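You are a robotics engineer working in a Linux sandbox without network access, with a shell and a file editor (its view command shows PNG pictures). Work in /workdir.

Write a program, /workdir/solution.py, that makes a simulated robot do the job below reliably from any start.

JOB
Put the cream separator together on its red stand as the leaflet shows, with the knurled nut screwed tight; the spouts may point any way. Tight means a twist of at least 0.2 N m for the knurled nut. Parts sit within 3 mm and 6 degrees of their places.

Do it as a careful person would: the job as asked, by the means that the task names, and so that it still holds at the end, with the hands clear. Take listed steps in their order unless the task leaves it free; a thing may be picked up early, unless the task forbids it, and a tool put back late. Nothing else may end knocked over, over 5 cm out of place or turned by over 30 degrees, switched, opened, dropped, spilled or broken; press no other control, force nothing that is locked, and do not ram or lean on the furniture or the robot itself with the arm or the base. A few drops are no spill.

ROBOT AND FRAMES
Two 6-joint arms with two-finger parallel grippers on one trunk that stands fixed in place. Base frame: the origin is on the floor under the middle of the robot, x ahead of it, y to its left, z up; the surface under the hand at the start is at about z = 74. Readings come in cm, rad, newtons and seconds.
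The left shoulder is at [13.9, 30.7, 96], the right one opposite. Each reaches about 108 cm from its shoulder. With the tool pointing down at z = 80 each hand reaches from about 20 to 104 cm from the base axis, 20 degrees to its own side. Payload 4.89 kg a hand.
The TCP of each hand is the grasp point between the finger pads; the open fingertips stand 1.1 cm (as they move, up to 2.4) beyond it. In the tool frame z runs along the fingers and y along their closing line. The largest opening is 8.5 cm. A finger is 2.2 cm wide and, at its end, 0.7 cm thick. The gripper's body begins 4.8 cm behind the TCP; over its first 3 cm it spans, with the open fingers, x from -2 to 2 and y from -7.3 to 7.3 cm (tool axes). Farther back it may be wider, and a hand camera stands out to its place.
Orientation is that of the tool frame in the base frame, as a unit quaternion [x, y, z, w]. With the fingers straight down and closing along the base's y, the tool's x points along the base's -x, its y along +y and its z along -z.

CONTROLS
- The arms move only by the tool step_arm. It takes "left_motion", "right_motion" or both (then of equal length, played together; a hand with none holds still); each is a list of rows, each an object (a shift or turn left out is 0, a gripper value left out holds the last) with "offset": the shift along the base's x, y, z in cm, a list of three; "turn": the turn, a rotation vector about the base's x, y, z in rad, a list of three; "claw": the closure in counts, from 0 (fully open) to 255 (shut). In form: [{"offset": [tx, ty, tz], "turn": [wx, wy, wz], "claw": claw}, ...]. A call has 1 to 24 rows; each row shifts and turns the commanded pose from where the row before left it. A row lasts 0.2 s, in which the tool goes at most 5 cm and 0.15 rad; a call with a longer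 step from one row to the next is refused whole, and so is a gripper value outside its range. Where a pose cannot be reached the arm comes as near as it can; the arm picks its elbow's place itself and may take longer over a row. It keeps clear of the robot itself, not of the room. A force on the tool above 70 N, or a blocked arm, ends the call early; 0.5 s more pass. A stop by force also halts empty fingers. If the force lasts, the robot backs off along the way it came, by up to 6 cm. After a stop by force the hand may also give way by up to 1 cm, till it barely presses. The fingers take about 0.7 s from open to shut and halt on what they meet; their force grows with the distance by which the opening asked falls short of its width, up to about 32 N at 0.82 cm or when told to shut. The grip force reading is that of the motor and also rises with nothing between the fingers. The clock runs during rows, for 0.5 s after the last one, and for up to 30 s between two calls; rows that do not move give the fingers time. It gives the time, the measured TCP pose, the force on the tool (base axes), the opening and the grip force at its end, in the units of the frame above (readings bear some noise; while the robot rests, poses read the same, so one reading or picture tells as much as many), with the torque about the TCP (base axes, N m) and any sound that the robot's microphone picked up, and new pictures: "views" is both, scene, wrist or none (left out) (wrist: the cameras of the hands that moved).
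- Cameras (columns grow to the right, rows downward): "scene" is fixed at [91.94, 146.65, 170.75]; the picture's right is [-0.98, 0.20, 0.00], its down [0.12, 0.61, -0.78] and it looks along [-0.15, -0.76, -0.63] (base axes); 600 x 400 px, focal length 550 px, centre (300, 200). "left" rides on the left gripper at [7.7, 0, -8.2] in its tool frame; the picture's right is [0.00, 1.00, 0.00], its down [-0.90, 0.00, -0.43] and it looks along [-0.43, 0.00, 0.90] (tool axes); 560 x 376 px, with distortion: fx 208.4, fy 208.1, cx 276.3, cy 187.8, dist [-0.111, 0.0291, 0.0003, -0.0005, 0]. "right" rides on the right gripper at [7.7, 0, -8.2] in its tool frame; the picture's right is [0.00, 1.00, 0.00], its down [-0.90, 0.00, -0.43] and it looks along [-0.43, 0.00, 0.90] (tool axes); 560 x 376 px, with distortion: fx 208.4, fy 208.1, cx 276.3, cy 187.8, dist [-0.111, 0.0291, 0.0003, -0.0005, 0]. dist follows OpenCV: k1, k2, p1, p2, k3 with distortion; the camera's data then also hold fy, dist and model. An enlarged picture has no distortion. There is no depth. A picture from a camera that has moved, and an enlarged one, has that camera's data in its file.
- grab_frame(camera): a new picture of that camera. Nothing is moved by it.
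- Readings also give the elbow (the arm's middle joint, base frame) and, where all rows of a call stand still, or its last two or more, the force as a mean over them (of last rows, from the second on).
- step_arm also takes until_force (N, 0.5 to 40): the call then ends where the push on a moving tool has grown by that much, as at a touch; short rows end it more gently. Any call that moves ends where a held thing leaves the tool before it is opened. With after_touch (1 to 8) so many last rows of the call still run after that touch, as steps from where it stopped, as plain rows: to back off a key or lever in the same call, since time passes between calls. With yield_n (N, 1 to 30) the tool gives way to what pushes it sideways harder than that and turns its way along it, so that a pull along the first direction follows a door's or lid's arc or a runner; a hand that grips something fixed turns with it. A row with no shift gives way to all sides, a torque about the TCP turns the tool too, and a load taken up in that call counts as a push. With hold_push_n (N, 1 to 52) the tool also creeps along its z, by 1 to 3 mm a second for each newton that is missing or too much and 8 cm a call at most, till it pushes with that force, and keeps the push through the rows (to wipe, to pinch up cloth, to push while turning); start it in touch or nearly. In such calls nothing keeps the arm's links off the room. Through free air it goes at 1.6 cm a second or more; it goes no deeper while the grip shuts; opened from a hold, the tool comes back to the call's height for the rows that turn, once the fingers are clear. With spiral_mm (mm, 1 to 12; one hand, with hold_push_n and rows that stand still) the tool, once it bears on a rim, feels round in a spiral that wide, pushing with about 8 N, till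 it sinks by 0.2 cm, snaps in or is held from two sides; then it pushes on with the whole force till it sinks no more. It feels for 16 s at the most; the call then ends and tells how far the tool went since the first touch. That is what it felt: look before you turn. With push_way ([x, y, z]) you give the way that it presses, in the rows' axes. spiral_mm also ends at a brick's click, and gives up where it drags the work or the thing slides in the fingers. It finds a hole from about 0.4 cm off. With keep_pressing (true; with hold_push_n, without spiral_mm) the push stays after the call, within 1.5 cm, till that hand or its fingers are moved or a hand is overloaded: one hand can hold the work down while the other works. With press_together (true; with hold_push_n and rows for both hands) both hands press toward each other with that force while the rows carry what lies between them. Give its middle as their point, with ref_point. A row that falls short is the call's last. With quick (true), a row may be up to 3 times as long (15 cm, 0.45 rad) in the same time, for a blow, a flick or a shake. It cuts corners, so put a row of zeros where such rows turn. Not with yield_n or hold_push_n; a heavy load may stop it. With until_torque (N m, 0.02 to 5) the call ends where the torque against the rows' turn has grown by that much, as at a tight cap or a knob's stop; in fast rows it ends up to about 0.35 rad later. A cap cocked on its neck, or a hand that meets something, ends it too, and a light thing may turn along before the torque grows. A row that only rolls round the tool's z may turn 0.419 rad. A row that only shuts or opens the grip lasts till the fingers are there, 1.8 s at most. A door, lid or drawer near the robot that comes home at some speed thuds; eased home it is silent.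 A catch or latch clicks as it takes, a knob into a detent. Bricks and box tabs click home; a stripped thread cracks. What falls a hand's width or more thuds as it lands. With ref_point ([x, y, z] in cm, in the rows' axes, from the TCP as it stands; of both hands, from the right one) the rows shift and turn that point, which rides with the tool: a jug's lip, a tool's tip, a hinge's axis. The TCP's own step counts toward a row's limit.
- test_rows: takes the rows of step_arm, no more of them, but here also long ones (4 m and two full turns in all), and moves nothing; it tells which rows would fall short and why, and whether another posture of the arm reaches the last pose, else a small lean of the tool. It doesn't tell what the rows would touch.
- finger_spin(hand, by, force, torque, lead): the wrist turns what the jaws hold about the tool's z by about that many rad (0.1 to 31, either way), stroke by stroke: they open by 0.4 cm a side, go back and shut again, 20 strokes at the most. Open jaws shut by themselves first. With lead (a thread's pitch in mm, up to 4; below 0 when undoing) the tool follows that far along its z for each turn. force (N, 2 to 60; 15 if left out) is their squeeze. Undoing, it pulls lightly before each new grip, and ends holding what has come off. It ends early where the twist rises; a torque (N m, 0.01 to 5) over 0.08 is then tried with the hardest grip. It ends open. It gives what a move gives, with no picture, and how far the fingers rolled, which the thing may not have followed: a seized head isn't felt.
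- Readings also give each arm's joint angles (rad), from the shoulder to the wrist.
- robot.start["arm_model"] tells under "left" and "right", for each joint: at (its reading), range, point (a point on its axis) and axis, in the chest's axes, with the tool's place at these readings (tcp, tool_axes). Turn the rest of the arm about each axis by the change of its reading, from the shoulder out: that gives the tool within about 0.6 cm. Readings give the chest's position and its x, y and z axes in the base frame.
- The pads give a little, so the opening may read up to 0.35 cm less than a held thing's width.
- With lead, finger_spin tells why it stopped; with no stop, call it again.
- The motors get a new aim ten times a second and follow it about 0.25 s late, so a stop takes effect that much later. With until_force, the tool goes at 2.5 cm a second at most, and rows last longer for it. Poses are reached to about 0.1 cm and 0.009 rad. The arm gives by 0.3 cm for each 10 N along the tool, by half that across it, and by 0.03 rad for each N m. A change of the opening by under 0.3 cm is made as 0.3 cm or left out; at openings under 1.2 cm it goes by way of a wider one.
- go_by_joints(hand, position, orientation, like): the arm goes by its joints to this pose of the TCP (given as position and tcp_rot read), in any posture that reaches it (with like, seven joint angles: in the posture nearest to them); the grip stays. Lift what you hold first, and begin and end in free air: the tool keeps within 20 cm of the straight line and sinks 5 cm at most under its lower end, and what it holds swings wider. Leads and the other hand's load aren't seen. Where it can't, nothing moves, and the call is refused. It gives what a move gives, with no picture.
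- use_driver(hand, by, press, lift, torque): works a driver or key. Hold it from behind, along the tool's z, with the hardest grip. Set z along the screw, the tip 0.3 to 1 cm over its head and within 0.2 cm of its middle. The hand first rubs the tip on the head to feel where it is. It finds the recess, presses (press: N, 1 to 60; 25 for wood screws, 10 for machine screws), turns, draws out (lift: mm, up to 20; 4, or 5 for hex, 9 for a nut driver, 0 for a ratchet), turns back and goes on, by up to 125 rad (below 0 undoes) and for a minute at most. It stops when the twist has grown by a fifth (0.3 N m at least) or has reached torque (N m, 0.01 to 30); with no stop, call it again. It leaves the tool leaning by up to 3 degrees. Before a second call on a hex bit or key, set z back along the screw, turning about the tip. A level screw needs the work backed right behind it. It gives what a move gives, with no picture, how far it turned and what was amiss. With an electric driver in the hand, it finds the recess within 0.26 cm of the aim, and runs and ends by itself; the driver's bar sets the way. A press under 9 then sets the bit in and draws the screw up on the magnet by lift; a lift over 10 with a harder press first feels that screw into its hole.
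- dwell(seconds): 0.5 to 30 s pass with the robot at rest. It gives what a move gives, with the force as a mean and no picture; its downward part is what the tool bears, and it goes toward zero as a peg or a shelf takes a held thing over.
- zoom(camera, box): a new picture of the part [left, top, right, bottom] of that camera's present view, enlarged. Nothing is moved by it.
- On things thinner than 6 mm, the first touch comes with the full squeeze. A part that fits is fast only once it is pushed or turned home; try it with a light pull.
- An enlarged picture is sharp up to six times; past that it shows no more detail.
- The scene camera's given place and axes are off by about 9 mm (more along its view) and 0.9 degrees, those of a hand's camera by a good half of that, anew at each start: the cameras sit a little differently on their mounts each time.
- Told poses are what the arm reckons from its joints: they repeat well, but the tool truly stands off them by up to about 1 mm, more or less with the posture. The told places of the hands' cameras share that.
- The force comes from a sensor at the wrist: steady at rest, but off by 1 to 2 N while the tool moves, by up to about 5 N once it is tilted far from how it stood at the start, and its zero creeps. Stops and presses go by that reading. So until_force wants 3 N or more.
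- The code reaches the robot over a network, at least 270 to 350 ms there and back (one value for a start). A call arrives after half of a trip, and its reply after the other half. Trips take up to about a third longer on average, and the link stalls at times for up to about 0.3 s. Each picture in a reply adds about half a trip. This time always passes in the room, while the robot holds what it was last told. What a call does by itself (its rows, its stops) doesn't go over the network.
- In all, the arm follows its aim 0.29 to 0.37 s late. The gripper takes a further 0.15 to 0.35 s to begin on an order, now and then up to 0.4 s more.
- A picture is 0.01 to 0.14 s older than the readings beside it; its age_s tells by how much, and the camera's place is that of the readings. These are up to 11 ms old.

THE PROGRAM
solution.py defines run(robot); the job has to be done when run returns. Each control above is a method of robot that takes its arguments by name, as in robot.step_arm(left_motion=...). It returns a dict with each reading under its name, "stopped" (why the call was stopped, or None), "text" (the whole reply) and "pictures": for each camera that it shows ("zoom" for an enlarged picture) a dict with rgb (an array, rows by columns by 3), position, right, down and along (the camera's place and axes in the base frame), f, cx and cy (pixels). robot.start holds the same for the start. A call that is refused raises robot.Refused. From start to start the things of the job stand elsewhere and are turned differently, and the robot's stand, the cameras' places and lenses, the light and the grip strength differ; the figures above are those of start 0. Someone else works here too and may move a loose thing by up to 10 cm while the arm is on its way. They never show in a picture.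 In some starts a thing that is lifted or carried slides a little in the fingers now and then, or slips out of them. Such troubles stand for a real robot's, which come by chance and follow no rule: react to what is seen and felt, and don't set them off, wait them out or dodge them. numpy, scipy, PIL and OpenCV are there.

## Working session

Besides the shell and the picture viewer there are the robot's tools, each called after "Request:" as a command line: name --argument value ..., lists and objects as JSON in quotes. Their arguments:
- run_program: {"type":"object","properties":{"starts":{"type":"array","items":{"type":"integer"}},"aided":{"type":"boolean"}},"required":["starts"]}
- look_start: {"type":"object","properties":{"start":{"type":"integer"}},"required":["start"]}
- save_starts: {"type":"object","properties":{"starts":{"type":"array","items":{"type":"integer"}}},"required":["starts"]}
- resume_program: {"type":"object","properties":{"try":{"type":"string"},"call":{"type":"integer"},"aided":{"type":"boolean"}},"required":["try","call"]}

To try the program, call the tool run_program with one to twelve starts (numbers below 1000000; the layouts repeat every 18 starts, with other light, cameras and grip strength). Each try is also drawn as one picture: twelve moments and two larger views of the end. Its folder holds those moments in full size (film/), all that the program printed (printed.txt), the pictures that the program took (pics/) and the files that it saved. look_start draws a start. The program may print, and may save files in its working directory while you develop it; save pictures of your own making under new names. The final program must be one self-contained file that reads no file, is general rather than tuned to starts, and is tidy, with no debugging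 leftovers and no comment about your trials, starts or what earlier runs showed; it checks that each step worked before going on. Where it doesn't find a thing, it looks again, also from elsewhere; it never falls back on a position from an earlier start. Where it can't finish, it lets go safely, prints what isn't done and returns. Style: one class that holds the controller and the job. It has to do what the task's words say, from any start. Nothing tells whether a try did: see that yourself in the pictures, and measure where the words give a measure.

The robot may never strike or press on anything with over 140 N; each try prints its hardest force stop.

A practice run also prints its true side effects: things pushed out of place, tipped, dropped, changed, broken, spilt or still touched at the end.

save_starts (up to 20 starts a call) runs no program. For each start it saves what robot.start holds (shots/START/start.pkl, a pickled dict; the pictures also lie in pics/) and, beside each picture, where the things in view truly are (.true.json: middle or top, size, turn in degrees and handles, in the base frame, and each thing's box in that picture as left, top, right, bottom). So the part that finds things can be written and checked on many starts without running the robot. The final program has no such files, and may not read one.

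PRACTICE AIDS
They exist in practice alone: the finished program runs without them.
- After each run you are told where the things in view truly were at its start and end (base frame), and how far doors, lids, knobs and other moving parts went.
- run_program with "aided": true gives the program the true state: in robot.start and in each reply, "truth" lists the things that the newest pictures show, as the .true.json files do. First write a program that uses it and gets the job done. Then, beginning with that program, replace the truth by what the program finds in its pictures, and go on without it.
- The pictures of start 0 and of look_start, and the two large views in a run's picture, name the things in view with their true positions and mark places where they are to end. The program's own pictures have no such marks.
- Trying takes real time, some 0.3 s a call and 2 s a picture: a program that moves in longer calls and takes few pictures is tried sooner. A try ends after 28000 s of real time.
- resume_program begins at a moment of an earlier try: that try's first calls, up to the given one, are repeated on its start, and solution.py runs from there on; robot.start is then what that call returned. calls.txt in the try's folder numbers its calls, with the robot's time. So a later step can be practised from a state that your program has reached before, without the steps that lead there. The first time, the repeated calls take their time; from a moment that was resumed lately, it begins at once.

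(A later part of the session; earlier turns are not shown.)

```bash
cd /workdir && cat plan.py && cat build.sh && cat src/a_head.py && cat src/b_vision.py
```

```text
RESUME = None
SLACKS = {}
def tweak(which, d):
    d.go_on = True
    low = {0: (0, [0, 1, 2, 1, 6], 0), 2: (2, [2, 1, 7, 0, 3], 2), 6: (4, [4, 0, 1, 2, 5], 4), 8: (5, [5, 1, 2, 0, 1], 1),
           3: (1, [2, 5, 1, 0, 3], 2), 5: (3, [3, 6, 1, 2, 0], 3), 4: (3, [1, 4, 2, 6, 0], 1), 14: (2, [6, 2, 1, 3, 4], 5)}
    if which in low:
        r, ds, nk = low[which]
        d.only = ['bowl bottom', 'rubber ring'] + 5 * ['skimming disc'] + ['necked disc']
        d.drops = {'rubber ring': [r], 'skimming disc': ds, 'necked disc': [nk]}
    else:
        d.only = ['skim milk spout', 'cream spout', 'float chamber', 'float', 'milk tank', 'tap plug']
        d.drops = {'tap plug': [{9: 5, 10: 6, 11: 4, 7: 5}[which]]}
#!/bin/sh
cd /workdir; cat src/*.py > sep.py
if [ "$1" = final ]; then cp sep.py solution.py; else cat sep.py dev.py > solution.py; fi
python3 -m py_compile solution.py
"""Puts the cream separator together on its red stand, in the leaflet's order.

Every part is a body of revolution, so it is found and measured by the circles that it shows
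to the hand camera. Lengths are in cm. A frame is a 4 x 4 matrix; a part's frame lies in the
middle of its foot. A tool pose is (x, y, z, yaw, lean about x, lean about y), with the yaw
unwrapped so that the last wrist joint stays within its range between two poses.
"""
import itertools
from contextlib import suppress
from types import SimpleNamespace

import cv2
import numpy as np
from scipy.ndimage import gaussian_filter1d, minimum_filter1d
from scipy.optimize import least_squares
from scipy.spatial.transform import Rotation
from scipy.special import jv

# outline: the section (radius, height); rims: the circles that show as edges, side_rims: from the side;
# rest, seat: the foot's height over the table while waiting and when fitted;
# drop: how far over its seat it is let go; onto: the part that guides it in;
# holder: (radius, height) of what it waits on, cues: its circles;
# grip: radius of the pinched wall (0: across the middle), lowest and highest point of the
# pads' contact, width held, opening before; pipe: (height, length) of a spout's pipe.
PARTS = {
    'stand': dict(
        outline=[(0, 0), (3.5, 0), (5.6, 7.6), (5.6, 8.1), (5.13, 8.82), (4.69, 8.82), (4.69, 7.85),
                 (1.2, 7.85), (1.2, 8.5), (.48, 8.5), (.48, 10.1), (.3, 10.24), (0, 10.24)],
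        rims=[(5.095, 8.79), (4.66, 8.79), (1.19, 8.47)], rest=0),
    'bowl bottom': dict(
        outline=[(0, 0), (3.9, 0), (3.9, .45), (3.25, .45), (3.1, 1.1), (1.15, 1.1), (1.15, 3), (.8, 3),
                 (.8, 7.95), (.75, 9.3), (0, 9.3)],
        rims=[(3.9, .45), (3.1, 1.1), (.75, 9.3), (.47, 9.3)],
        rest=0, seat=8.5, onto='stand', grip=(0, 6.2, 9.3, 1.6, 4.5)),
    'rubber ring': dict(
        outline=[(3.35, 0), (3.8, 0), (3.8, .3), (3.35, .3)], rims=[(3.8, .3), (3.35, .3)],
        rest=2, seat=8.95, drop=1.15, onto='bowl bottom', holder=(6, 2), grip=(3.575, -.4, .3, .4, 1.8)),
    'skimming disc': dict(
        outline=[(2.55, 0), (2.9, 0), (2.9, .25), (1.15, 2.05), (.85, 2.05), (.85, 1.75)],
        rims=[(2.9, .25), (1.15, 2.05), (.85, 2.05)],
        rest=2.45, seat=9.95, onto='bowl bottom', holder=(1, 5.2), grip=(0, -.6, 1, 5.76, 7.2)),
    'necked disc': dict(
        outline=[(2.55, 0), (2.9, 0), (2.9, .25), (1.15, 2.05), (1.15, 3.6), (.85, 3.6), (.85, 1.75)],
        rims=[(2.9, .25), (1.15, 3.6), (.85, 3.6)],
        rest=2.45, seat=12.45, onto='bowl bottom', holder=(1, 5.2), grip=(0, 2.25, 3.6, 2.3, 4.5)),
    'bowl hood': dict(
        outline=[(0, 0), (3.6, 0), (3.6, 3.7), (1.6, 5.73), (1.6, 7.1), (1.5, 7.2), (0, 7.2)],
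        rims=[(3.6, 3.7), (3.6, 0), (1.5, 7.2), (.85, 7.2)],
        rest=0, seat=9.15, onto='bowl bottom', grip=(0, 5.9, 7.2, 3.17, 5.2)),
    'knurled nut': dict(
        outline=[(0, 0), (1.5, 0), (1.5, 1.1), (1.42, 1.2), (0, 1.2)],
        rims=[(1.42, 1.2), (.82, 1.2), (1.5, 0)],
        rest=0, seat=16.45, onto='bowl bottom', grip=(0, .25, 1.2, 2.95, 5)),
    'skim milk spout': dict(
        outline=[(5.2, 0), (5.55, 0), (5.55, 6.6), (5.45, 6.75), (5.15, 7.08), (4.9, 7.08), (5.1, 4.2),
                 (3.25, 6.06), (3.05, 6.06), (5.2, 3.6)],
        rims=[(5.12, 7.08), (3.25, 6.06), (3.05, 6.06), (5.55, 0)],
        rest=0, seat=8.12, drop=.18, onto='stand', grip=(5.25, 5.75, 7.08, .75, 1.9), pipe=(5.05, 11.45)),
    'cream spout': dict(
        outline=[(5.2, 0), (5.55, 0), (5.55, 2.8), (5.15, 3.24), (4.9, 3.24), (5.1, 1), (1.97, 1.98),
                 (1.97, 1.7), (5.2, .5)],
        rims=[(5.15, 3.24), (1.97, 1.98), (5.55, 0)],
        rest=0, seat=14.5, drop=.1, onto='skim milk spout', grip=(5.3, 1.75, 3.24, .77, 2.2), pipe=(1.2, 10.5)),
    'float chamber': dict(
        outline=[(5.2, 0), (5.6, 0), (5.6, 4), (5.2, 4.65), (4.95, 4.65), (5.1, 1.47), (3.3, 1.47),
                 (3.3, 2.4), (3.1, 2.4), (3.1, 1.47), (0, 1.47), (0, 1.2), (5.2, 1.2)],
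        rims=[(5.2, 4.65), (3.22, 2.4), (.27, 1.47), (5.6, 0)],
        rest=0, seat=17.03, drop=.12, onto='cream spout', grip=(5.3, 2.85, 4.65, .72, 2.2)),
    'float': dict(
        outline=[(0, 0), (2.8, 0), (2.8, 1.1), (2.73, 1.2), (.65, 1.2), (.65, 2.75), (.61, 2.8), (0, 2.8)],
        rims=[(2.73, 1.2), (2.8, 0), (.61, 2.8)],
        rest=0, seat=18.55, onto='float chamber', grip=(0, 1.45, 2.8, 1.3, 3.2)),
    'milk tank': dict(
        outline=[(0, 0), (5.5, 0), (8.3, 4), (9.15, 7.95), (8.85, 7.95), (8, 4), (5.3, .95), (1.12, .95),
                 (1.12, 3), (0, 3)],
        rims=[(9.1, 7.95), (1.12, 3), (.72, 3)],
        rest=0, seat=21.08, drop=.12, onto='float chamber', grip=(8.6, 5.45, 7.95, .45, 2.4), flare=.17),
    'tap plug': dict(
        outline=[(0, 0), (.35, 0), (.55, .55), (.55, 2), (.4, 2.2), (.4, 7.6), (.6, 7.6), (.9, 7.8),
                 (.9, 9.15), (.57, 9.5), (0, 9.5)],
        rims=[(.9, 9.15), (.9, 7.8)], side_rims=[(.57, 9.5), (.6, 7.6)], cues=[(2.2, -.1), (1.2, 2.05)],
        rest=.8, seat=22.3, onto='milk tank', holder=(2.2, 2.9), grip=(0, 7.7, 9.5, 1.8, 4)),
    # The two ends that have to meet closely, each as it sits in the tap plug's frame when that is home.
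    'plug foot': dict(
        outline=[(0, 0), (.35, 0), (.55, .55), (.55, 2), (.4, 2.2), (.4, 4.5), (0, 4.5)], rims=[(.51, .41)]),
    'tube': dict(outline=[(0, 0), (1.12, 0), (1.12, 1.8), (0, 1.8)], rims=[(1.12, 1.8), (.72, 1.8)]),
}
ORDER = (['bowl bottom', 'rubber ring'] + 5 * ['skimming disc'] +
         ['necked disc', 'bowl hood', 'knurled nut', 'skim milk spout', 'cream spout',
          'float chamber', 'float', 'milk tank', 'tap plug'])
# Where a part shows its colour (radius, height), and that colour against the table's as the
# logarithms of red to green, blue to green and brightness.
STEEL = (-.18, .3, .05)
TINTS = {
    'bowl bottom': (2.3, 1.1, STEEL), 'rubber ring': (3.57, .3, (.37, 0, -.4)),
    'skimming disc': (2, 1.2, STEEL), 'necked disc': (2, 1.2, (.08, -.6, -.5)),
    'bowl hood': (2.6, 4.75, STEEL), 'knurled nut': (1.15, 1.2, (0, -.2, -.1)),
    'skim milk spout': (4, 5.4, (-.5, .6, -1.1)), 'cream spout': (3.2, 1.65, (0, -.55, -.2)),
    'float chamber': (2, 1.47, STEEL), 'float': (1.8, 1.2, STEEL),
    'milk tank': (4, 1, STEEL), 'tap plug': (.5, 8.7, (-.05, .1, -1)),
}
LEAFLET = (21, 15.1, 26.5)     # half its width, how far back and how high its top edge is
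DISC_PITCH = .5                # how much higher each skimming disc sits than the last
TIGHT = .35                    # N m on the nut; the job asks for 0.2
SLACK = .22                    # how far from its seat a fitted part may be; the job allows 0.3
TABLE = 74.0                   # first guess of the table's height
DOWN = np.diag([-1., 1., -1.])
UP = np.array([0., 0., 1.])
TURNS = np.arange(24) * np.pi / 12


def spin(vector):
    """Rotation matrices of rotation vectors."""
    vector = np.asarray(vector, float)
    return Rotation.from_rotvec(vector.reshape(-1, 3)).as_matrix().reshape(vector.shape + (3,))


def frame(origin, axes=np.eye(3)):
    origin, axes = np.asarray(origin, float), np.asarray(axes, float)
    result = np.zeros(np.broadcast_shapes(origin.shape[:-1], axes.shape[:-2]) + (4, 4))
    result[..., :3, :3], result[..., :3, 3], result[..., 3, 3] = axes, origin, 1
    return result


def carry(frames, points):
    """Points given in these frames, as seen from outside."""
    return points @ np.swapaxes(frames[..., :3, :3], -1, -2) + frames[..., None, :3, 3]


def norm(vectors):
    return np.sqrt(np.square(vectors).sum(-1))


def unit(vectors):
    return vectors / (norm(vectors)[..., None] + 1e-9)


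def circle(radius, height, angles):
    return np.stack(np.broadcast_arrays(radius * np.cos(angles), radius * np.sin(angles), height), -1)


def swing(axis):
    """Rotation vectors of the shortest turns from straight up to these axes."""
    return unit(np.cross(UP, axis)) * np.arccos(np.clip(axis[..., 2:], -1, 1))


def upright(pose):
    """A frame's axes after the shortest turn that sets it upright."""
    return spin(-swing(pose[:3, 2])) @ pose[:3, :3]


def turned(angles):
    """Frames turned about the upright by these angles."""
    return frame(np.zeros(3), spin(np.asarray(angles)[..., None] * UP))


def tool_frames(poses):
    lean = np.concatenate([poses[..., 4:], np.zeros_like(poses[..., :1])], -1)
    return frame(poses[..., :3], spin(poses[..., 3:4] * UP) @ spin(lean) @ DOWN)


def fingertip(gap):
    """How far the fingertips stand beyond the TCP at this opening."""
    return 5.715 * np.sqrt(1 - (gap / 11.43 - .1028) ** 2) - 3.283


def extent(kind):
    """A part's radius and height."""
    return np.max(PARTS[kind]['outline'], 0)


def lowest(kind, pose):
    """The height of a part's lowest point."""
    radii, heights = np.transpose(PARTS[kind]['outline'])
    return pose[2, 3] + np.min(heights * pose[2, 2] - radii * norm(pose[:2, 2]))


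class Assembler:
    """Holds the controller and the job."""

    def __init__(self, robot):
        self.robot = robot
        self.state = robot.start
        self.random = np.random.default_rng(0)
        self.hand, self.helper = 'left', 'right'
        self.table = TABLE
        self.mount_error = np.zeros(6)
        self.leaflet = None
        self.stack = []
        self.waiting = []
        self.holders = []
        self.held = None
        self.lost_at = {}
        self.empty_places = []
        self.unreached = []
        self.sections = {kind: self.section(kind) for kind in PARTS}

    # ------------------------------------------------------------------ pictures

    def tool(self, hand=None):
        hand = hand or self.hand
        return frame(self.state[hand + '_position'],
                     Rotation.from_quat(self.state[hand + '_tcp_rot']).as_matrix())

    def gap(self, hand=None):
        return self.state[(hand or self.hand) + '_finger_gap']

    def view_of(self, picture, camera):
        """A picture with its camera's data and the boxes of the fingers that hide part of it."""
        boxes = []
        if camera != 'scene':
            half = self.gap(camera) / 2
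            tip = fingertip(2 * half)
            for side in (1, -1):
                for x, inner, outer, back, end in ((1.25, half - .12, half + 1, 4, -.15),
                                                   (1.55, half - .12, half + 2.2, 7, 2.9),
                                                   (2.1, 0, half + 4, 11, 4.9)):
                    boxes.append((self.tool(camera), (-x, side * inner, tip - back), (x, side * outer, tip - end)))
        axes = np.array([picture['right'], picture['down'], picture['along']]).T
        return SimpleNamespace(rgb=picture['rgb'], place=frame(picture['position'], axes), camera=camera,
                               focal=np.array([picture['f'], picture.get('fy', picture['f'])]),
                               centre=np.array([picture['cx'], picture['cy']]),
                               dist=picture.get('dist', (0, 0)), boxes=boxes, mask=1, fields={})

    def eye(self, view):
        """The frame of a view's camera, corrected for how the working hand's camera truly sits."""
        if view.camera != self.hand:
            return view.place
        return view.place @ frame(self.mount_error[:3], spin(self.mount_error[3:]))

    def project(self, view, points):
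        eye = self.eye(view)
        local = (points - eye[:3, 3]) @ eye[:3, :3]
        flat = local[..., :2] / np.maximum(local[..., 2:], .01)
        square = np.minimum(np.square(flat).sum(-1, keepdims=True), 9)
        return view.centre + view.focal * flat * (1 + view.dist[0] * square + view.dist[1] * square ** 2)

    def zoom(self, box):
        reply = self.robot.zoom(camera=self.hand, box=[int(round(edge)) for edge in box])
        return self.view_of(reply['pictures']['zoom'], self.hand)

    def wide_view(self):
        return self.view_of(self.robot.grab_frame(camera=self.hand)['pictures'][self.hand], self.hand)

    def close_view(self, kind, pose):
        """An enlarged picture of the place where a part is thought to be."""
        lens = self.view_of(self.robot.start['pictures'][self.hand], self.hand)
        start = frame(self.robot.start[self.hand + '_position'],
                      Rotation.from_quat(self.robot.start[self.hand + '_tcp_rot']).as_matrix())
        lens.place = self.tool() @ np.linalg.inv(start) @ lens.place
        angles = np.arange(12) * np.pi / 6
        points = np.vstack([circle(r + 1.5, z, angles) for r, z in PARTS[kind]['outline']])
        size = np.array(lens.rgb.shape[1::-1])
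        pixels = np.clip(self.project(lens, carry(pose, points)), 0, size)
        half = size * max(np.max(np.ptp(pixels, axis=0) / size), 1 / 6) / 2
        middle = np.clip((pixels.min(0) + pixels.max(0)) / 2, half, size - half)
        return self.zoom([*(middle - half), *(middle + half)])

    @staticmethod
    def edge_field(rgb, blur):
        """Per pixel, the gradient's doubled direction and its energy, scaled so that faint edges have 1."""
        image = cv2.GaussianBlur(np.sqrt(rgb.astype(np.float32) + 8), (0, 0), blur)
        dx, dy = (cv2.Sobel(image, -1, *order) * (.6 * blur) for order in ((1, 0), (0, 1)))
        xx, yy, xy = (cv2.transform(product, np.ones((1, 3))) for product in (dx * dx, dy * dy, dx * dy))
        return np.dstack([xx - yy, 2 * xy, xx + yy])

    def edges_at(self, view, pixels, normals, blur):
        """How well edges at these pixels agree with these normals (-1 to 1), and how strong they are."""
        if blur not in view.fields:
            view.fields[blur] = self.edge_field(view.rgb, blur) * view.mask
        spots = np.clip(pixels, -9, 9999).astype(np.float32)
        values = cv2.remap(view.fields[blur], spots, None, cv2.INTER_LINEAR)
        x, y = normals[..., 0], normals[..., 1]
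        across = values[..., 0] * (x * x - y * y) + values[..., 1] * 2 * x * y
        return across / (values[..., 2] + 1), across + values[..., 2]

    @staticmethod
    def section(kind):
        """A part's section as a mask of 50 pixels per cm, a little shrunk."""
< truncated lines 298-400 >
...       for width in (4, 2.5, 2):
            matches = [self.match(kind, moved(change), view, width, others) for view in views]
            change = least_squares(lambda x: np.r_[self.misfit(moved(x), views, matches), x], change,
                                   max_nfev=12).x
        return moved(change), self.agreement(kind, moved(change[None]), views, 1., 1, others)[0]

    # ------------------------------------------------------------------ finding things

    def from_above(self, view, middle, step, cells):
        """A view redrawn on a level square round a point, rows along y, and where it is valid."""
        def grid(count):
            line = (np.arange(count) + .5 - count / 2) * step * cells / count
            return middle + np.stack(np.broadcast_arrays(line[None], line[:, None], 0), -1)
        coarse = grid(cells // 4)
        pixels = np.clip(self.project(view, coarse), -99, 9999).astype(np.float32)
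        image = cv2.remap(view.rgb, cv2.resize(pixels, (cells, cells)), None, cv2.INTER_CUBIC)
        valid = np.uint8(self.in_sight(view, coarse.reshape(-1, 3)).reshape(coarse.shape[:2]))
        valid = cv2.erode(valid, np.ones((3, 3), np.uint8), borderValue=0)
        return image, cv2.resize(np.float32(valid), (cells, cells))

    def spot_stand(self, views):
        """Where the views show a red disc of the stand's size and height, and how clearly."""
        middle, step, cells = np.array([70, 0, self.table + 7.5]), .5, 320
        distance = np.hypot(*np.mgrid[-22:23, -22:23]) * step
        disc, ring = distance < 5.6, (distance > 8) & (distance < 11)
        total = 0
        for view in views:
            image, valid = self.from_above(view, middle, step, cells)
            red, green, blue = np.moveaxis(np.float32(image), -1, 0)
            mask = valid * ((red + 4 > 2.1 * (green + 4)) & (red > 1.5 * blue) & (red > 40))
            total = total + cv2.filter2D(mask, -1, disc / disc.sum() - .5 * ring / ring.sum())
        cell = np.array(np.unravel_index(total.argmax(), total.shape))[::-1]
        return np.r_[middle[:2] + (cell + .5 - cells / 2) * step, self.table], total.max()

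    def calibrate(self, views):
        """Fits the hand camera's seat and the stand's place together to several views of the stand."""
        stand = self.stack[0]
        poses = [self.fit('stand', stand.pose, [view], (1, 1, .5, 0, 0, 0)) for view in views]
        good = [(view, pose) for view, (pose, quality) in zip(views, poses) if quality > .4]
        if len(good) < 3:
            return False
        views, poses = zip(*good)
        guess = np.r_[np.zeros(6), stand.pose[:2, 3], TABLE]
        spread = np.r_[.4, .4, .4, .01, .01, .01, 9, 9, .05]
        change = np.zeros(9)

        def apply(x):
            values = guess + x * spread
            self.mount_error, stand.pose, self.table = values[:6], frame(values[6:]), values[8]

        def residuals(x):
            apply(x)
            return np.r_[self.misfit(stand.pose, views, matches), x]

        centres = [self.project(view, carry(pose, circle(5, 8.8, np.arange(4) * np.pi / 2))) for view, pose in good]

        def rough(x):
            apply(x)
            marks = carry(stand.pose, circle(5, 8.8, np.arange(4) * np.pi / 2))
            return np.r_[np.ravel([self.project(view, marks) - pixels for view, pixels in zip(views, centres)]), x]

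        change = least_squares(rough, change, loss='soft_l1').x
        for width in (4, 2.5, 2):
            apply(change)
            matches = [self.match('stand', stand.pose, view, width) for view in views]
            change = least_squares(residuals, change, max_nfev=20).x
        apply(change)
        return self.fit('stand', stand.pose, views, np.zeros(6), tries=9)[1] > .4

    def find_leaflet(self, views):
        """Finds the leaflet by its four edges. Its frame lies in the middle of its lower edge, y backward."""
        half, back, high = LEAFLET
        corners = np.array([(-half, 0, .4), (half, 0, .4), (half, back, high), (-half, back, high), (-half, 0, .4)])
        shares = (np.arange(14)[:, None, None] + .5) / 14
        points = (corners[:-1] + shares * np.diff(corners, axis=0)).reshape(-1, 3)
        tangents = np.tile(unit(np.diff(corners, axis=0)), (14, 1))

        def frames(guesses):
            return self.stack[0].pose @ turned(guesses[:, 0]) @ frame(np.c_[guesses[:, 1:], np.zeros(len(guesses))])

        guesses = np.array(list(itertools.product(np.arange(0, 2 * np.pi, .07), np.arange(-12, 13, 3.),
                                                  np.arange(8, 21, 1.5))))
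        for blur, scale, keep in ((3., 1, 60), (3., .5, 30), (2., .25, 10), (2., .12, 5), (1., .06, 5), (1., 0, 1)):
            places = frames(guesses)
            spots, ways = carry(places, points), tangents @ np.swapaxes(places[:, :3, :3], 1, 2)
            worth = sum(self.edges_at(view, self.project(view, spots), self.normals(view, spots, ways),
                                      blur)[0].mean(1) for view in views)
            best = np.repeat(guesses[np.argsort(-worth)[:keep]], 1500 // keep, 0)
            guesses = best + scale * self.random.normal(size=best.shape) * (.04, 2, 1)
        self.leaflet = frames(guesses[:1])[0]
        return worth.max()

    def candidates(self, views, wanted):
        """Likely (score, kind, foot) for each wanted (kind, rest height), by voting for circles."""
        step, cells = .16, 800
        middle = np.r_[self.stack[0].pose[:2, 3], self.table + 3]
        waves = np.fft.fftfreq(cells)[None] + 1j * np.fft.fftfreq(cells)[:, None]
        rings = np.int32(np.abs(waves[:, :cells // 2 + 1]) * 4000 + .5)
        votes = {want: np.zeros((cells, cells), np.float32) for want in wanted}
        weights = {want: np.full((cells, cells), .6, np.float32) for want in wanted}
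        for view in views:
            image, valid = self.from_above(view, middle, step, cells)
            field = self.edge_field(image, 1.)
            field = field[..., :2] / (field[..., 2:] + 1) * valid[..., None]
            twist = np.exp(2j * np.angle(waves[:, :cells // 2 + 1]))
            spectrum = np.fft.rfft2(field[..., 0]) * twist.real + np.fft.rfft2(field[..., 1]) * twist.imag
            eye = self.eye(view)[:3, 3] - middle
            nadir = eye[:2] / step + cells / 2 - .5
            for kind, rest in wanted:
                rims = [rim for rim in PARTS[kind]['rims'] if rim[1] > 0] + PARTS[kind].get('cues', [])
                for radius, height in rims:
                    scale = eye[2] / (eye[2] - (rest + height - 3))
                    size = radius * scale / step
                    kernel = -jv(2, np.arange(3000) / 4000 * 2 * np.pi * size)
                    vote = np.float32(np.fft.irfft2(spectrum * kernel[rings]))
                    cover = cv2.blur(valid, (int(2 * size) | 1,) * 2)
                    share = np.sqrt(radius) / np.sqrt([r for r, _ in rims]).sum()
                    shift = np.c_[np.eye(2) / scale, nadir * (1 - 1 / scale)]
                    votes[kind, rest] += share * cv2.warpAffine(vote, shift, (cells, cells))
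                    weights[kind, rest] += share * cv2.warpAffine(cover, shift, (cells, cells))
        found = []
        for kind, rest in wanted:
            worth = np.float32(votes[kind, rest] / weights[kind, rest])
            for _ in range(ORDER.count(kind) + 4):
                _, score, _, cell = cv2.minMaxLoc(worth)
                cv2.circle(worth, cell, 12, 0, -1)
                place = middle[:2] + (np.array(cell) + .5 - cells / 2) * step
                found.append((score, kind, np.r_[place, self.table + rest]))
        return sorted(found, key=lambda entry: -entry[0])

    def colours(self, view, points, bodies=()):
        """The logarithmic colours, as in TINTS, at points of a view; not a number where it can't see."""
        pixels = np.float32(np.clip(self.project(view, points), -9, 9999))
        red, green, blue = np.log(cv2.remap(view.rgb, pixels[None], None, cv2.INTER_LINEAR)[0] + 8.).T
        return np.where(self.in_sight(view, points, bodies)[:, None], np.c_[red - green, blue - green, green], np.nan)

    def tint_match(self, kind, pose, views):
        """From 0 to 1, how well the colour at a place suits a kind of part."""
        radius, height, tint = TINTS[kind]
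        angles = np.arange(24) * np.pi / 12
        around = np.r_[pose[:2, 3], self.table] + circle(extent(kind)[0] + 2, 0, angles)
        found = []
        for view in views:
            own = self.colours(view, carry(pose, circle(radius, height, angles)), [(kind, pose)] * (radius > 1))
            ground = self.colours(view, around, [(kind, pose)])
            if min(np.isfinite(own).sum(), np.isfinite(ground).sum()) > 15:
                found.append(np.nanmedian(own, 0) - np.nanmedian(ground, 0))
        if not found:
            return .5
        return np.exp(-.5 * np.square((np.mean(found, 0) - tint) / (.2, .33, .65)).sum())

    def with_heading(self, kind, pose, views):
        """The part's frame with its x along a spout's pipe, or along the rails that bear the ring."""
        if 'pipe' in PARTS[kind]:
            height, length = PARTS[kind]['pipe']
            angles = np.arange(180) * np.pi / 90
            points = carry(pose, circle(np.linspace(6.5, length - .5, 6), height, angles[:, None]).reshape(-1, 3))
            worth = np.zeros(180)
            for view in views:
                hue = self.colours(view, points, [(kind, pose)])[:, :2] @ TINTS[kind][2][:2]
                if np.isfinite(hue).any():
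                    worth = worth + np.nan_to_num(np.clip(hue - np.nanmedian(hue), 0, .3)).reshape(180, -1).sum(1)
            return pose @ turned(angles[np.argmax(gaussian_filter1d(worth, 2, mode='wrap'))])
        if kind == 'rubber ring' and self.at_rest(kind, pose):
            inside = np.hypot(*np.mgrid[:64, :64] - 31.5) < 28
            total = np.zeros(2)
            for view in views:
                image, valid = self.from_above(view, pose[:3, 3], .1, 64)
                field = self.edge_field(image, 1.5)
                total += (field[..., :2] / (field[..., 2:] + 3) * valid[..., None])[inside].sum(0)
            return frame(pose[:3, 3]) @ turned(np.arctan2(total[1], total[0]) / 2 + np.pi / 2)
        return pose

    def crowded(self, kind, foot):
        """Whether a part here would overlap the leaflet or a thing that is known."""
        along, behind, _ = carry(np.linalg.inv(self.leaflet), foot[None])[0]
        return (abs(along) < LEAFLET[0] and 0 < behind < 25) or any(
            norm(thing.pose[:2, 3] - foot[:2]) < .85 * (extent(kind)[0] + extent(thing.kind)[0])
            for thing in self.stack[:1] + self.waiting)

    def missing(self):
        """The kinds of the parts that are neither fitted nor known to be waiting somewhere."""
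        kinds = ORDER[len(self.stack) - 1:]
        for thing in self.waiting:
            kinds.remove(thing.kind)
        return kinds

    def without_known(self, view, apart_from=None):
        """A view in which the edges of the things that are known don't count."""
        mask = np.ones(view.rgb.shape[:2] + (1,), np.float32)
        for thing in self.stack + self.waiting:
            points = carry(thing.pose, np.vstack([circle(r, z, TURNS) for r, z in PARTS[thing.kind]['outline']]))
            if thing is not apart_from and self.in_sight(view, points).any():
                corners = cv2.convexHull(np.int32(np.clip(self.project(view, points), -999, 999)))
                cv2.fillConvexPoly(mask, corners, 0)
                cv2.polylines(mask, [corners], True, 0, 5)
        return SimpleNamespace(**{**vars(view), 'mask': mask, 'fields': {}})

    def likeness(self, kind, pose, quality, views):
        """From 0 to 1, how well a fit's edges and colour together suit a kind of part."""
        return quality * (.3 + .7 * self.tint_match(kind, pose, views))

    def recognise(self, views, fallen=False):
        """Adds the missing parts that these views show upright to the waiting ones."""
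        wanted = [(kind, rest) for kind in dict.fromkeys(self.missing())
                  for rest in {PARTS[kind]['rest'], 0 if fallen else PARTS[kind]['rest']}]
        views, scored = [self.without_known(view) for view in views], []
        for vote, kind, foot in self.candidates(views, wanted):
            near = sorted((view for view in views if self.in_sight(view, foot[None] + UP * extent(kind)[1])[0]),
                          key=lambda view: norm(self.eye(view)[:2, 3] - foot[:2]) / view.focal[0])[:3]
            known_empty = any(norm(foot[:2] - place[:2]) < 1.5 for place in self.empty_places)
            if vote > .2 and near and not known_empty and not self.crowded(kind, foot):
                pose, quality = self.fit(kind, frame(foot), near, (.15, .15, 0, 0, 0, 0), tries=30)
                scored.append((self.likeness(kind, pose, quality, near), kind, pose, near))
        for score, kind, pose, near in sorted(scored, key=lambda entry: -entry[0]):
            if score > .4 and kind in self.missing() and not self.crowded(kind, pose[:3, 3]):
                self.waiting.append(SimpleNamespace(kind=kind, pose=self.with_heading(kind, pose, near)))

    def fit_fallen(self, kind, around, reach, views):
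        """The best frame for a part within reach of a point, however it lies, and how well it fits.

        It is tried in each tilt that is stable on the table; discs and the ring, which may be caught
        on their holders, also in the tilts between.
        """
        steps = np.arange(-reach, reach + .1, .4)
        spots = np.array(sorted(itertools.product(steps, steps), key=lambda spot: np.hypot(*spot)))
        spots = spots[norm(spots) < reach + .1] + around[:2]
        height, caught = extent(kind)[1], PARTS[kind]['rest'] > 1
        tilted = frame(np.zeros(3), spin(np.outer(np.radians(np.arange(181)), (0, 1, 0)))) @ frame(-UP * height / 2)
        rises = np.array([-lowest(kind, pose) for pose in tilted])
        stable = rises == minimum_filter1d(rises, 9, mode='mirror')
        guesses = []
        for tilt in np.flatnonzero(stable | (caught & (np.arange(181) % 10 == 0))):
            count = 1 + int(np.sin(np.radians(tilt)) * (28 if caught else 90))
            for heading, lift in itertools.product(np.arange(count) * 2 * np.pi / count, range(1 + caught)):
                places = np.c_[spots, np.full(len(spots), self.table + lift + rises[tilt])]
                poses = frame(places) @ turned(heading) @ tilted[tilt]
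                worth = self.agreement(kind, poses, views, 2., 4)
                guesses.append((worth.max(), poses[worth.argmax()]))
        guesses.sort(key=lambda guess: -guess[0])
        fits = [self.fit(kind, pose, views, (.3, .3, .4, .08, .08, 0), tries=900) for _, pose in guesses[:15]]
        return max(fits, key=lambda fit: self.likeness(kind, *fit, views) * (lowest(kind, fit[0]) > self.table - .5))
```

```bash
cd /workdir && sed -n 75,200p src/b_vision.py | head -125; wc -l src/*.py
```

```text
        spots = np.clip(pixels, -9, 9999).astype(np.float32)
        values = cv2.remap(view.fields[blur], spots, None, cv2.INTER_LINEAR)
        x, y = normals[..., 0], normals[..., 1]
        across = values[..., 0] * (x * x - y * y) + values[..., 1] * 2 * x * y
        return across / (values[..., 2] + 1), across + values[..., 2]

    @staticmethod
    def section(kind):
        """A part's section as a mask of 50 pixels per cm, a little shrunk."""
        mask = np.zeros((600, 600), np.uint8)
        cv2.fillPoly(mask, [np.int32(np.round(np.array(PARTS[kind]['outline']) * 50))], 1)
        return cv2.erode(mask, np.ones((5, 5), np.uint8)) > 0

    def in_sight(self, view, points, bodies=()):
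        """Which points lie in the picture, hidden by neither fingers, leaflet nor these (kind, frame)."""
        pixels = self.project(view, points)
        seen = ((pixels > 3) & (pixels < np.array(view.rgb.shape[1::-1]) - 4)).all(-1)
        eye = self.eye(view)[None, :3, 3]
        boxes = list(view.boxes)
        if self.leaflet is not None:
            sheet = self.leaflet @ frame([0, 0, 0], spin([-np.arctan2(*LEAFLET[1:]), 0, 0]))
            boxes.append((sheet, (-LEAFLET[0], 0, 0), (LEAFLET[0], 1, np.hypot(*LEAFLET[1:]))))
        for place, *corners in boxes:
            back = np.linalg.inv(place)
            origin = carry(back, eye)
            reach = (np.array(corners)[:, None] - origin) / (carry(back, points) - origin + 1e-9)
            enter, leave = reach.min(0).max(-1), reach.max(0).min(-1)
            seen &= (enter > leave) | (enter > 1) | (leave < 0)
        for kind, place in bodies:
            back = np.linalg.inv(place)
            local, origin = carry(back, points)[:, None], carry(back, eye)[0]
            levels = np.arange(.05, extent(kind)[1], .1)
            share = (levels - local[..., 2]) / (origin[2] - local[..., 2])
            radii = norm(local[..., :2] + share[..., None] * (origin[:2] - local[..., :2]))
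            solid = self.sections[kind][np.int32(levels * 50), np.int32(np.minimum(radii * 50, 599))]
            seen &= ~(solid & (share > 0)).any(1)
        return seen

    def normals(self, view, points, tangents):
        along = unit(self.project(view, points + .01 * tangents) - self.project(view, points))
        return along[..., ::-1] * (1, -1)

    def contour(self, kind, pose, view, others=()):
        """The points of a part's rims and side lines that a view sees (in its frame), and their normals."""
        part, points, tangents = PARTS[kind], [], []
        x, y, z = carry(np.linalg.inv(pose), self.eye(view)[None, :3, 3])[0]
        from_side = 'side_rims' in part and np.hypot(x, y) > 1.5 * abs(z - extent(kind)[1])
        for radius, height in part['side_rims' if from_side else 'rims']:
            angles = np.linspace(0, 2 * np.pi, int(40 * np.sqrt(radius)), endpoint=False)
            points.append(circle(radius, height, angles))
            tangents.append(circle(1, 0, angles + np.pi / 2))
        for (radius, low), (next_radius, high) in zip(part['outline'], part['outline'][1:]):
            if radius == next_radius < .8 * np.hypot(x, y) and high - low > 1:
                for side in (1, -1):
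                    angle = np.arctan2(y, x) + side * np.arccos(radius / np.hypot(x, y))
                    points.append(circle(radius, np.arange(low + .2, high - .1, .3), angle))
                    tangents.append(np.tile(UP, (len(points[-1]), 1)))
        points, tangents = np.vstack(points), np.vstack(tangents)
        seen = self.in_sight(view, carry(pose, points), [(kind, pose), *others])
        return points[seen], self.normals(view, carry(pose, points[seen]), tangents[seen] @ pose[:3, :3].T)

    def match(self, kind, pose, view, width, others=()):
        """Contour points, the edge pixels found within this many pixels of them, and their normals."""
        points, normals = self.contour(kind, pose, view, others)
        if len(points) == 0:
            return points, normals, normals
        steps = np.arange(-width, width + .01, .25)
        line = self.project(view, carry(pose, points))[:, None] + normals[:, None] * steps[:, None]
        agreement, strength = self.edges_at(view, line, normals[:, None], 1.)
        peak = np.zeros(strength.shape, bool)
        peak[:, 1:-1] = (strength[:, 1:-1] >= strength[:, :-2]) & (strength[:, 1:-1] > strength[:, 2:])
        worth = peak * (agreement > .3) * np.abs(strength) ** .25 * np.exp(-(steps / width) ** 2)
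        found = worth.max(1) > 0
        return points[found], line[np.arange(len(line)), worth.argmax(1)][found], normals[found]

    def misfit(self, pose, views, matches):
        """Distances in pixels between contour and edges, softened for outliers and weighed as 25 readings."""
        misses = np.concatenate([((self.project(view, carry(pose, points)) - pixels) * normals).sum(-1)
                                 for view, (points, pixels, normals) in zip(views, matches)]) / .6
        return np.sign(misses) * np.sqrt(np.log1p(misses ** 2) * 25 * len(views) / max(len(misses), 50))

    def agreement(self, kind, poses, views, blur, thin, others=()):
        """From -1 to 1, how well a part's contour lies on edges, for frames near the first one."""
        total, count = np.zeros(len(poses)), 0
        for view in views:
            points, normals = (array[::thin] for array in self.contour(kind, poses[0], view, others))
            if len(points):
                total += self.edges_at(view, self.project(view, carry(poses, points)), normals, blur)[0].sum(1)
                count += len(points)
        return total / max(count, 60 / thin)

    def fit(self, kind, pose, views, spread, axes=None, others=(), tries=2500):
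        """The frame that lays a part's contour on the edges in these views, and how well (0 to 1).

        spread gives the likely shifts and turns from pose, along and about the given axes.
        """
        spread = np.array(spread) + 1e-4
        axes = frame(pose[:3, 3] + UP * extent(kind)[1] / 2) if axes is None else axes
        inner = np.linalg.inv(axes) @ pose

        def moved(change):
            change = change * spread
            return axes @ frame(change[..., :3], spin(change[..., 3:])) @ inner

        best = np.zeros((1, 6))
        for scale, blur, count in ((1, 3., tries), (.3, 2., tries // 2), (.1, 1., tries // 3)):
            noise = self.random.normal(size=(count, 6)) * self.random.choice([.4, 1, 1.6], (count, 1))
            changes = np.vstack([best, best[self.random.integers(len(best), size=count)] + scale * noise])
            worth = self.agreement(kind, moved(changes), views, blur, 2, others) - .015 * norm(changes)
            best = changes[np.argsort(-worth)[:10]]
        change = best[0]
        for width in (4, 2.5, 2):
            matches = [self.match(kind, moved(change), view, width, others) for view in views]
            change = least_squares(lambda x: np.r_[self.misfit(moved(x), views, matches), x], change,
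                                   max_nfev=12).x
        return moved(change), self.agreement(kind, moved(change[None]), views, 1., 1, others)[0]

    # ------------------------------------------------------------------ finding things

    def from_above(self, view, middle, step, cells):
        """A view redrawn on a level square round a point, rows along y, and where it is valid."""
        def grid(count):
            line = (np.arange(count) + .5 - count / 2) * step * cells / count
            return middle + np.stack(np.broadcast_arrays(line[None], line[:, None], 0), -1)
        coarse = grid(cells // 4)
  196 src/a_head.py
  427 src/b_vision.py
  365 src/c_motion.py
  548 src/d_job.py
 1536 total
```

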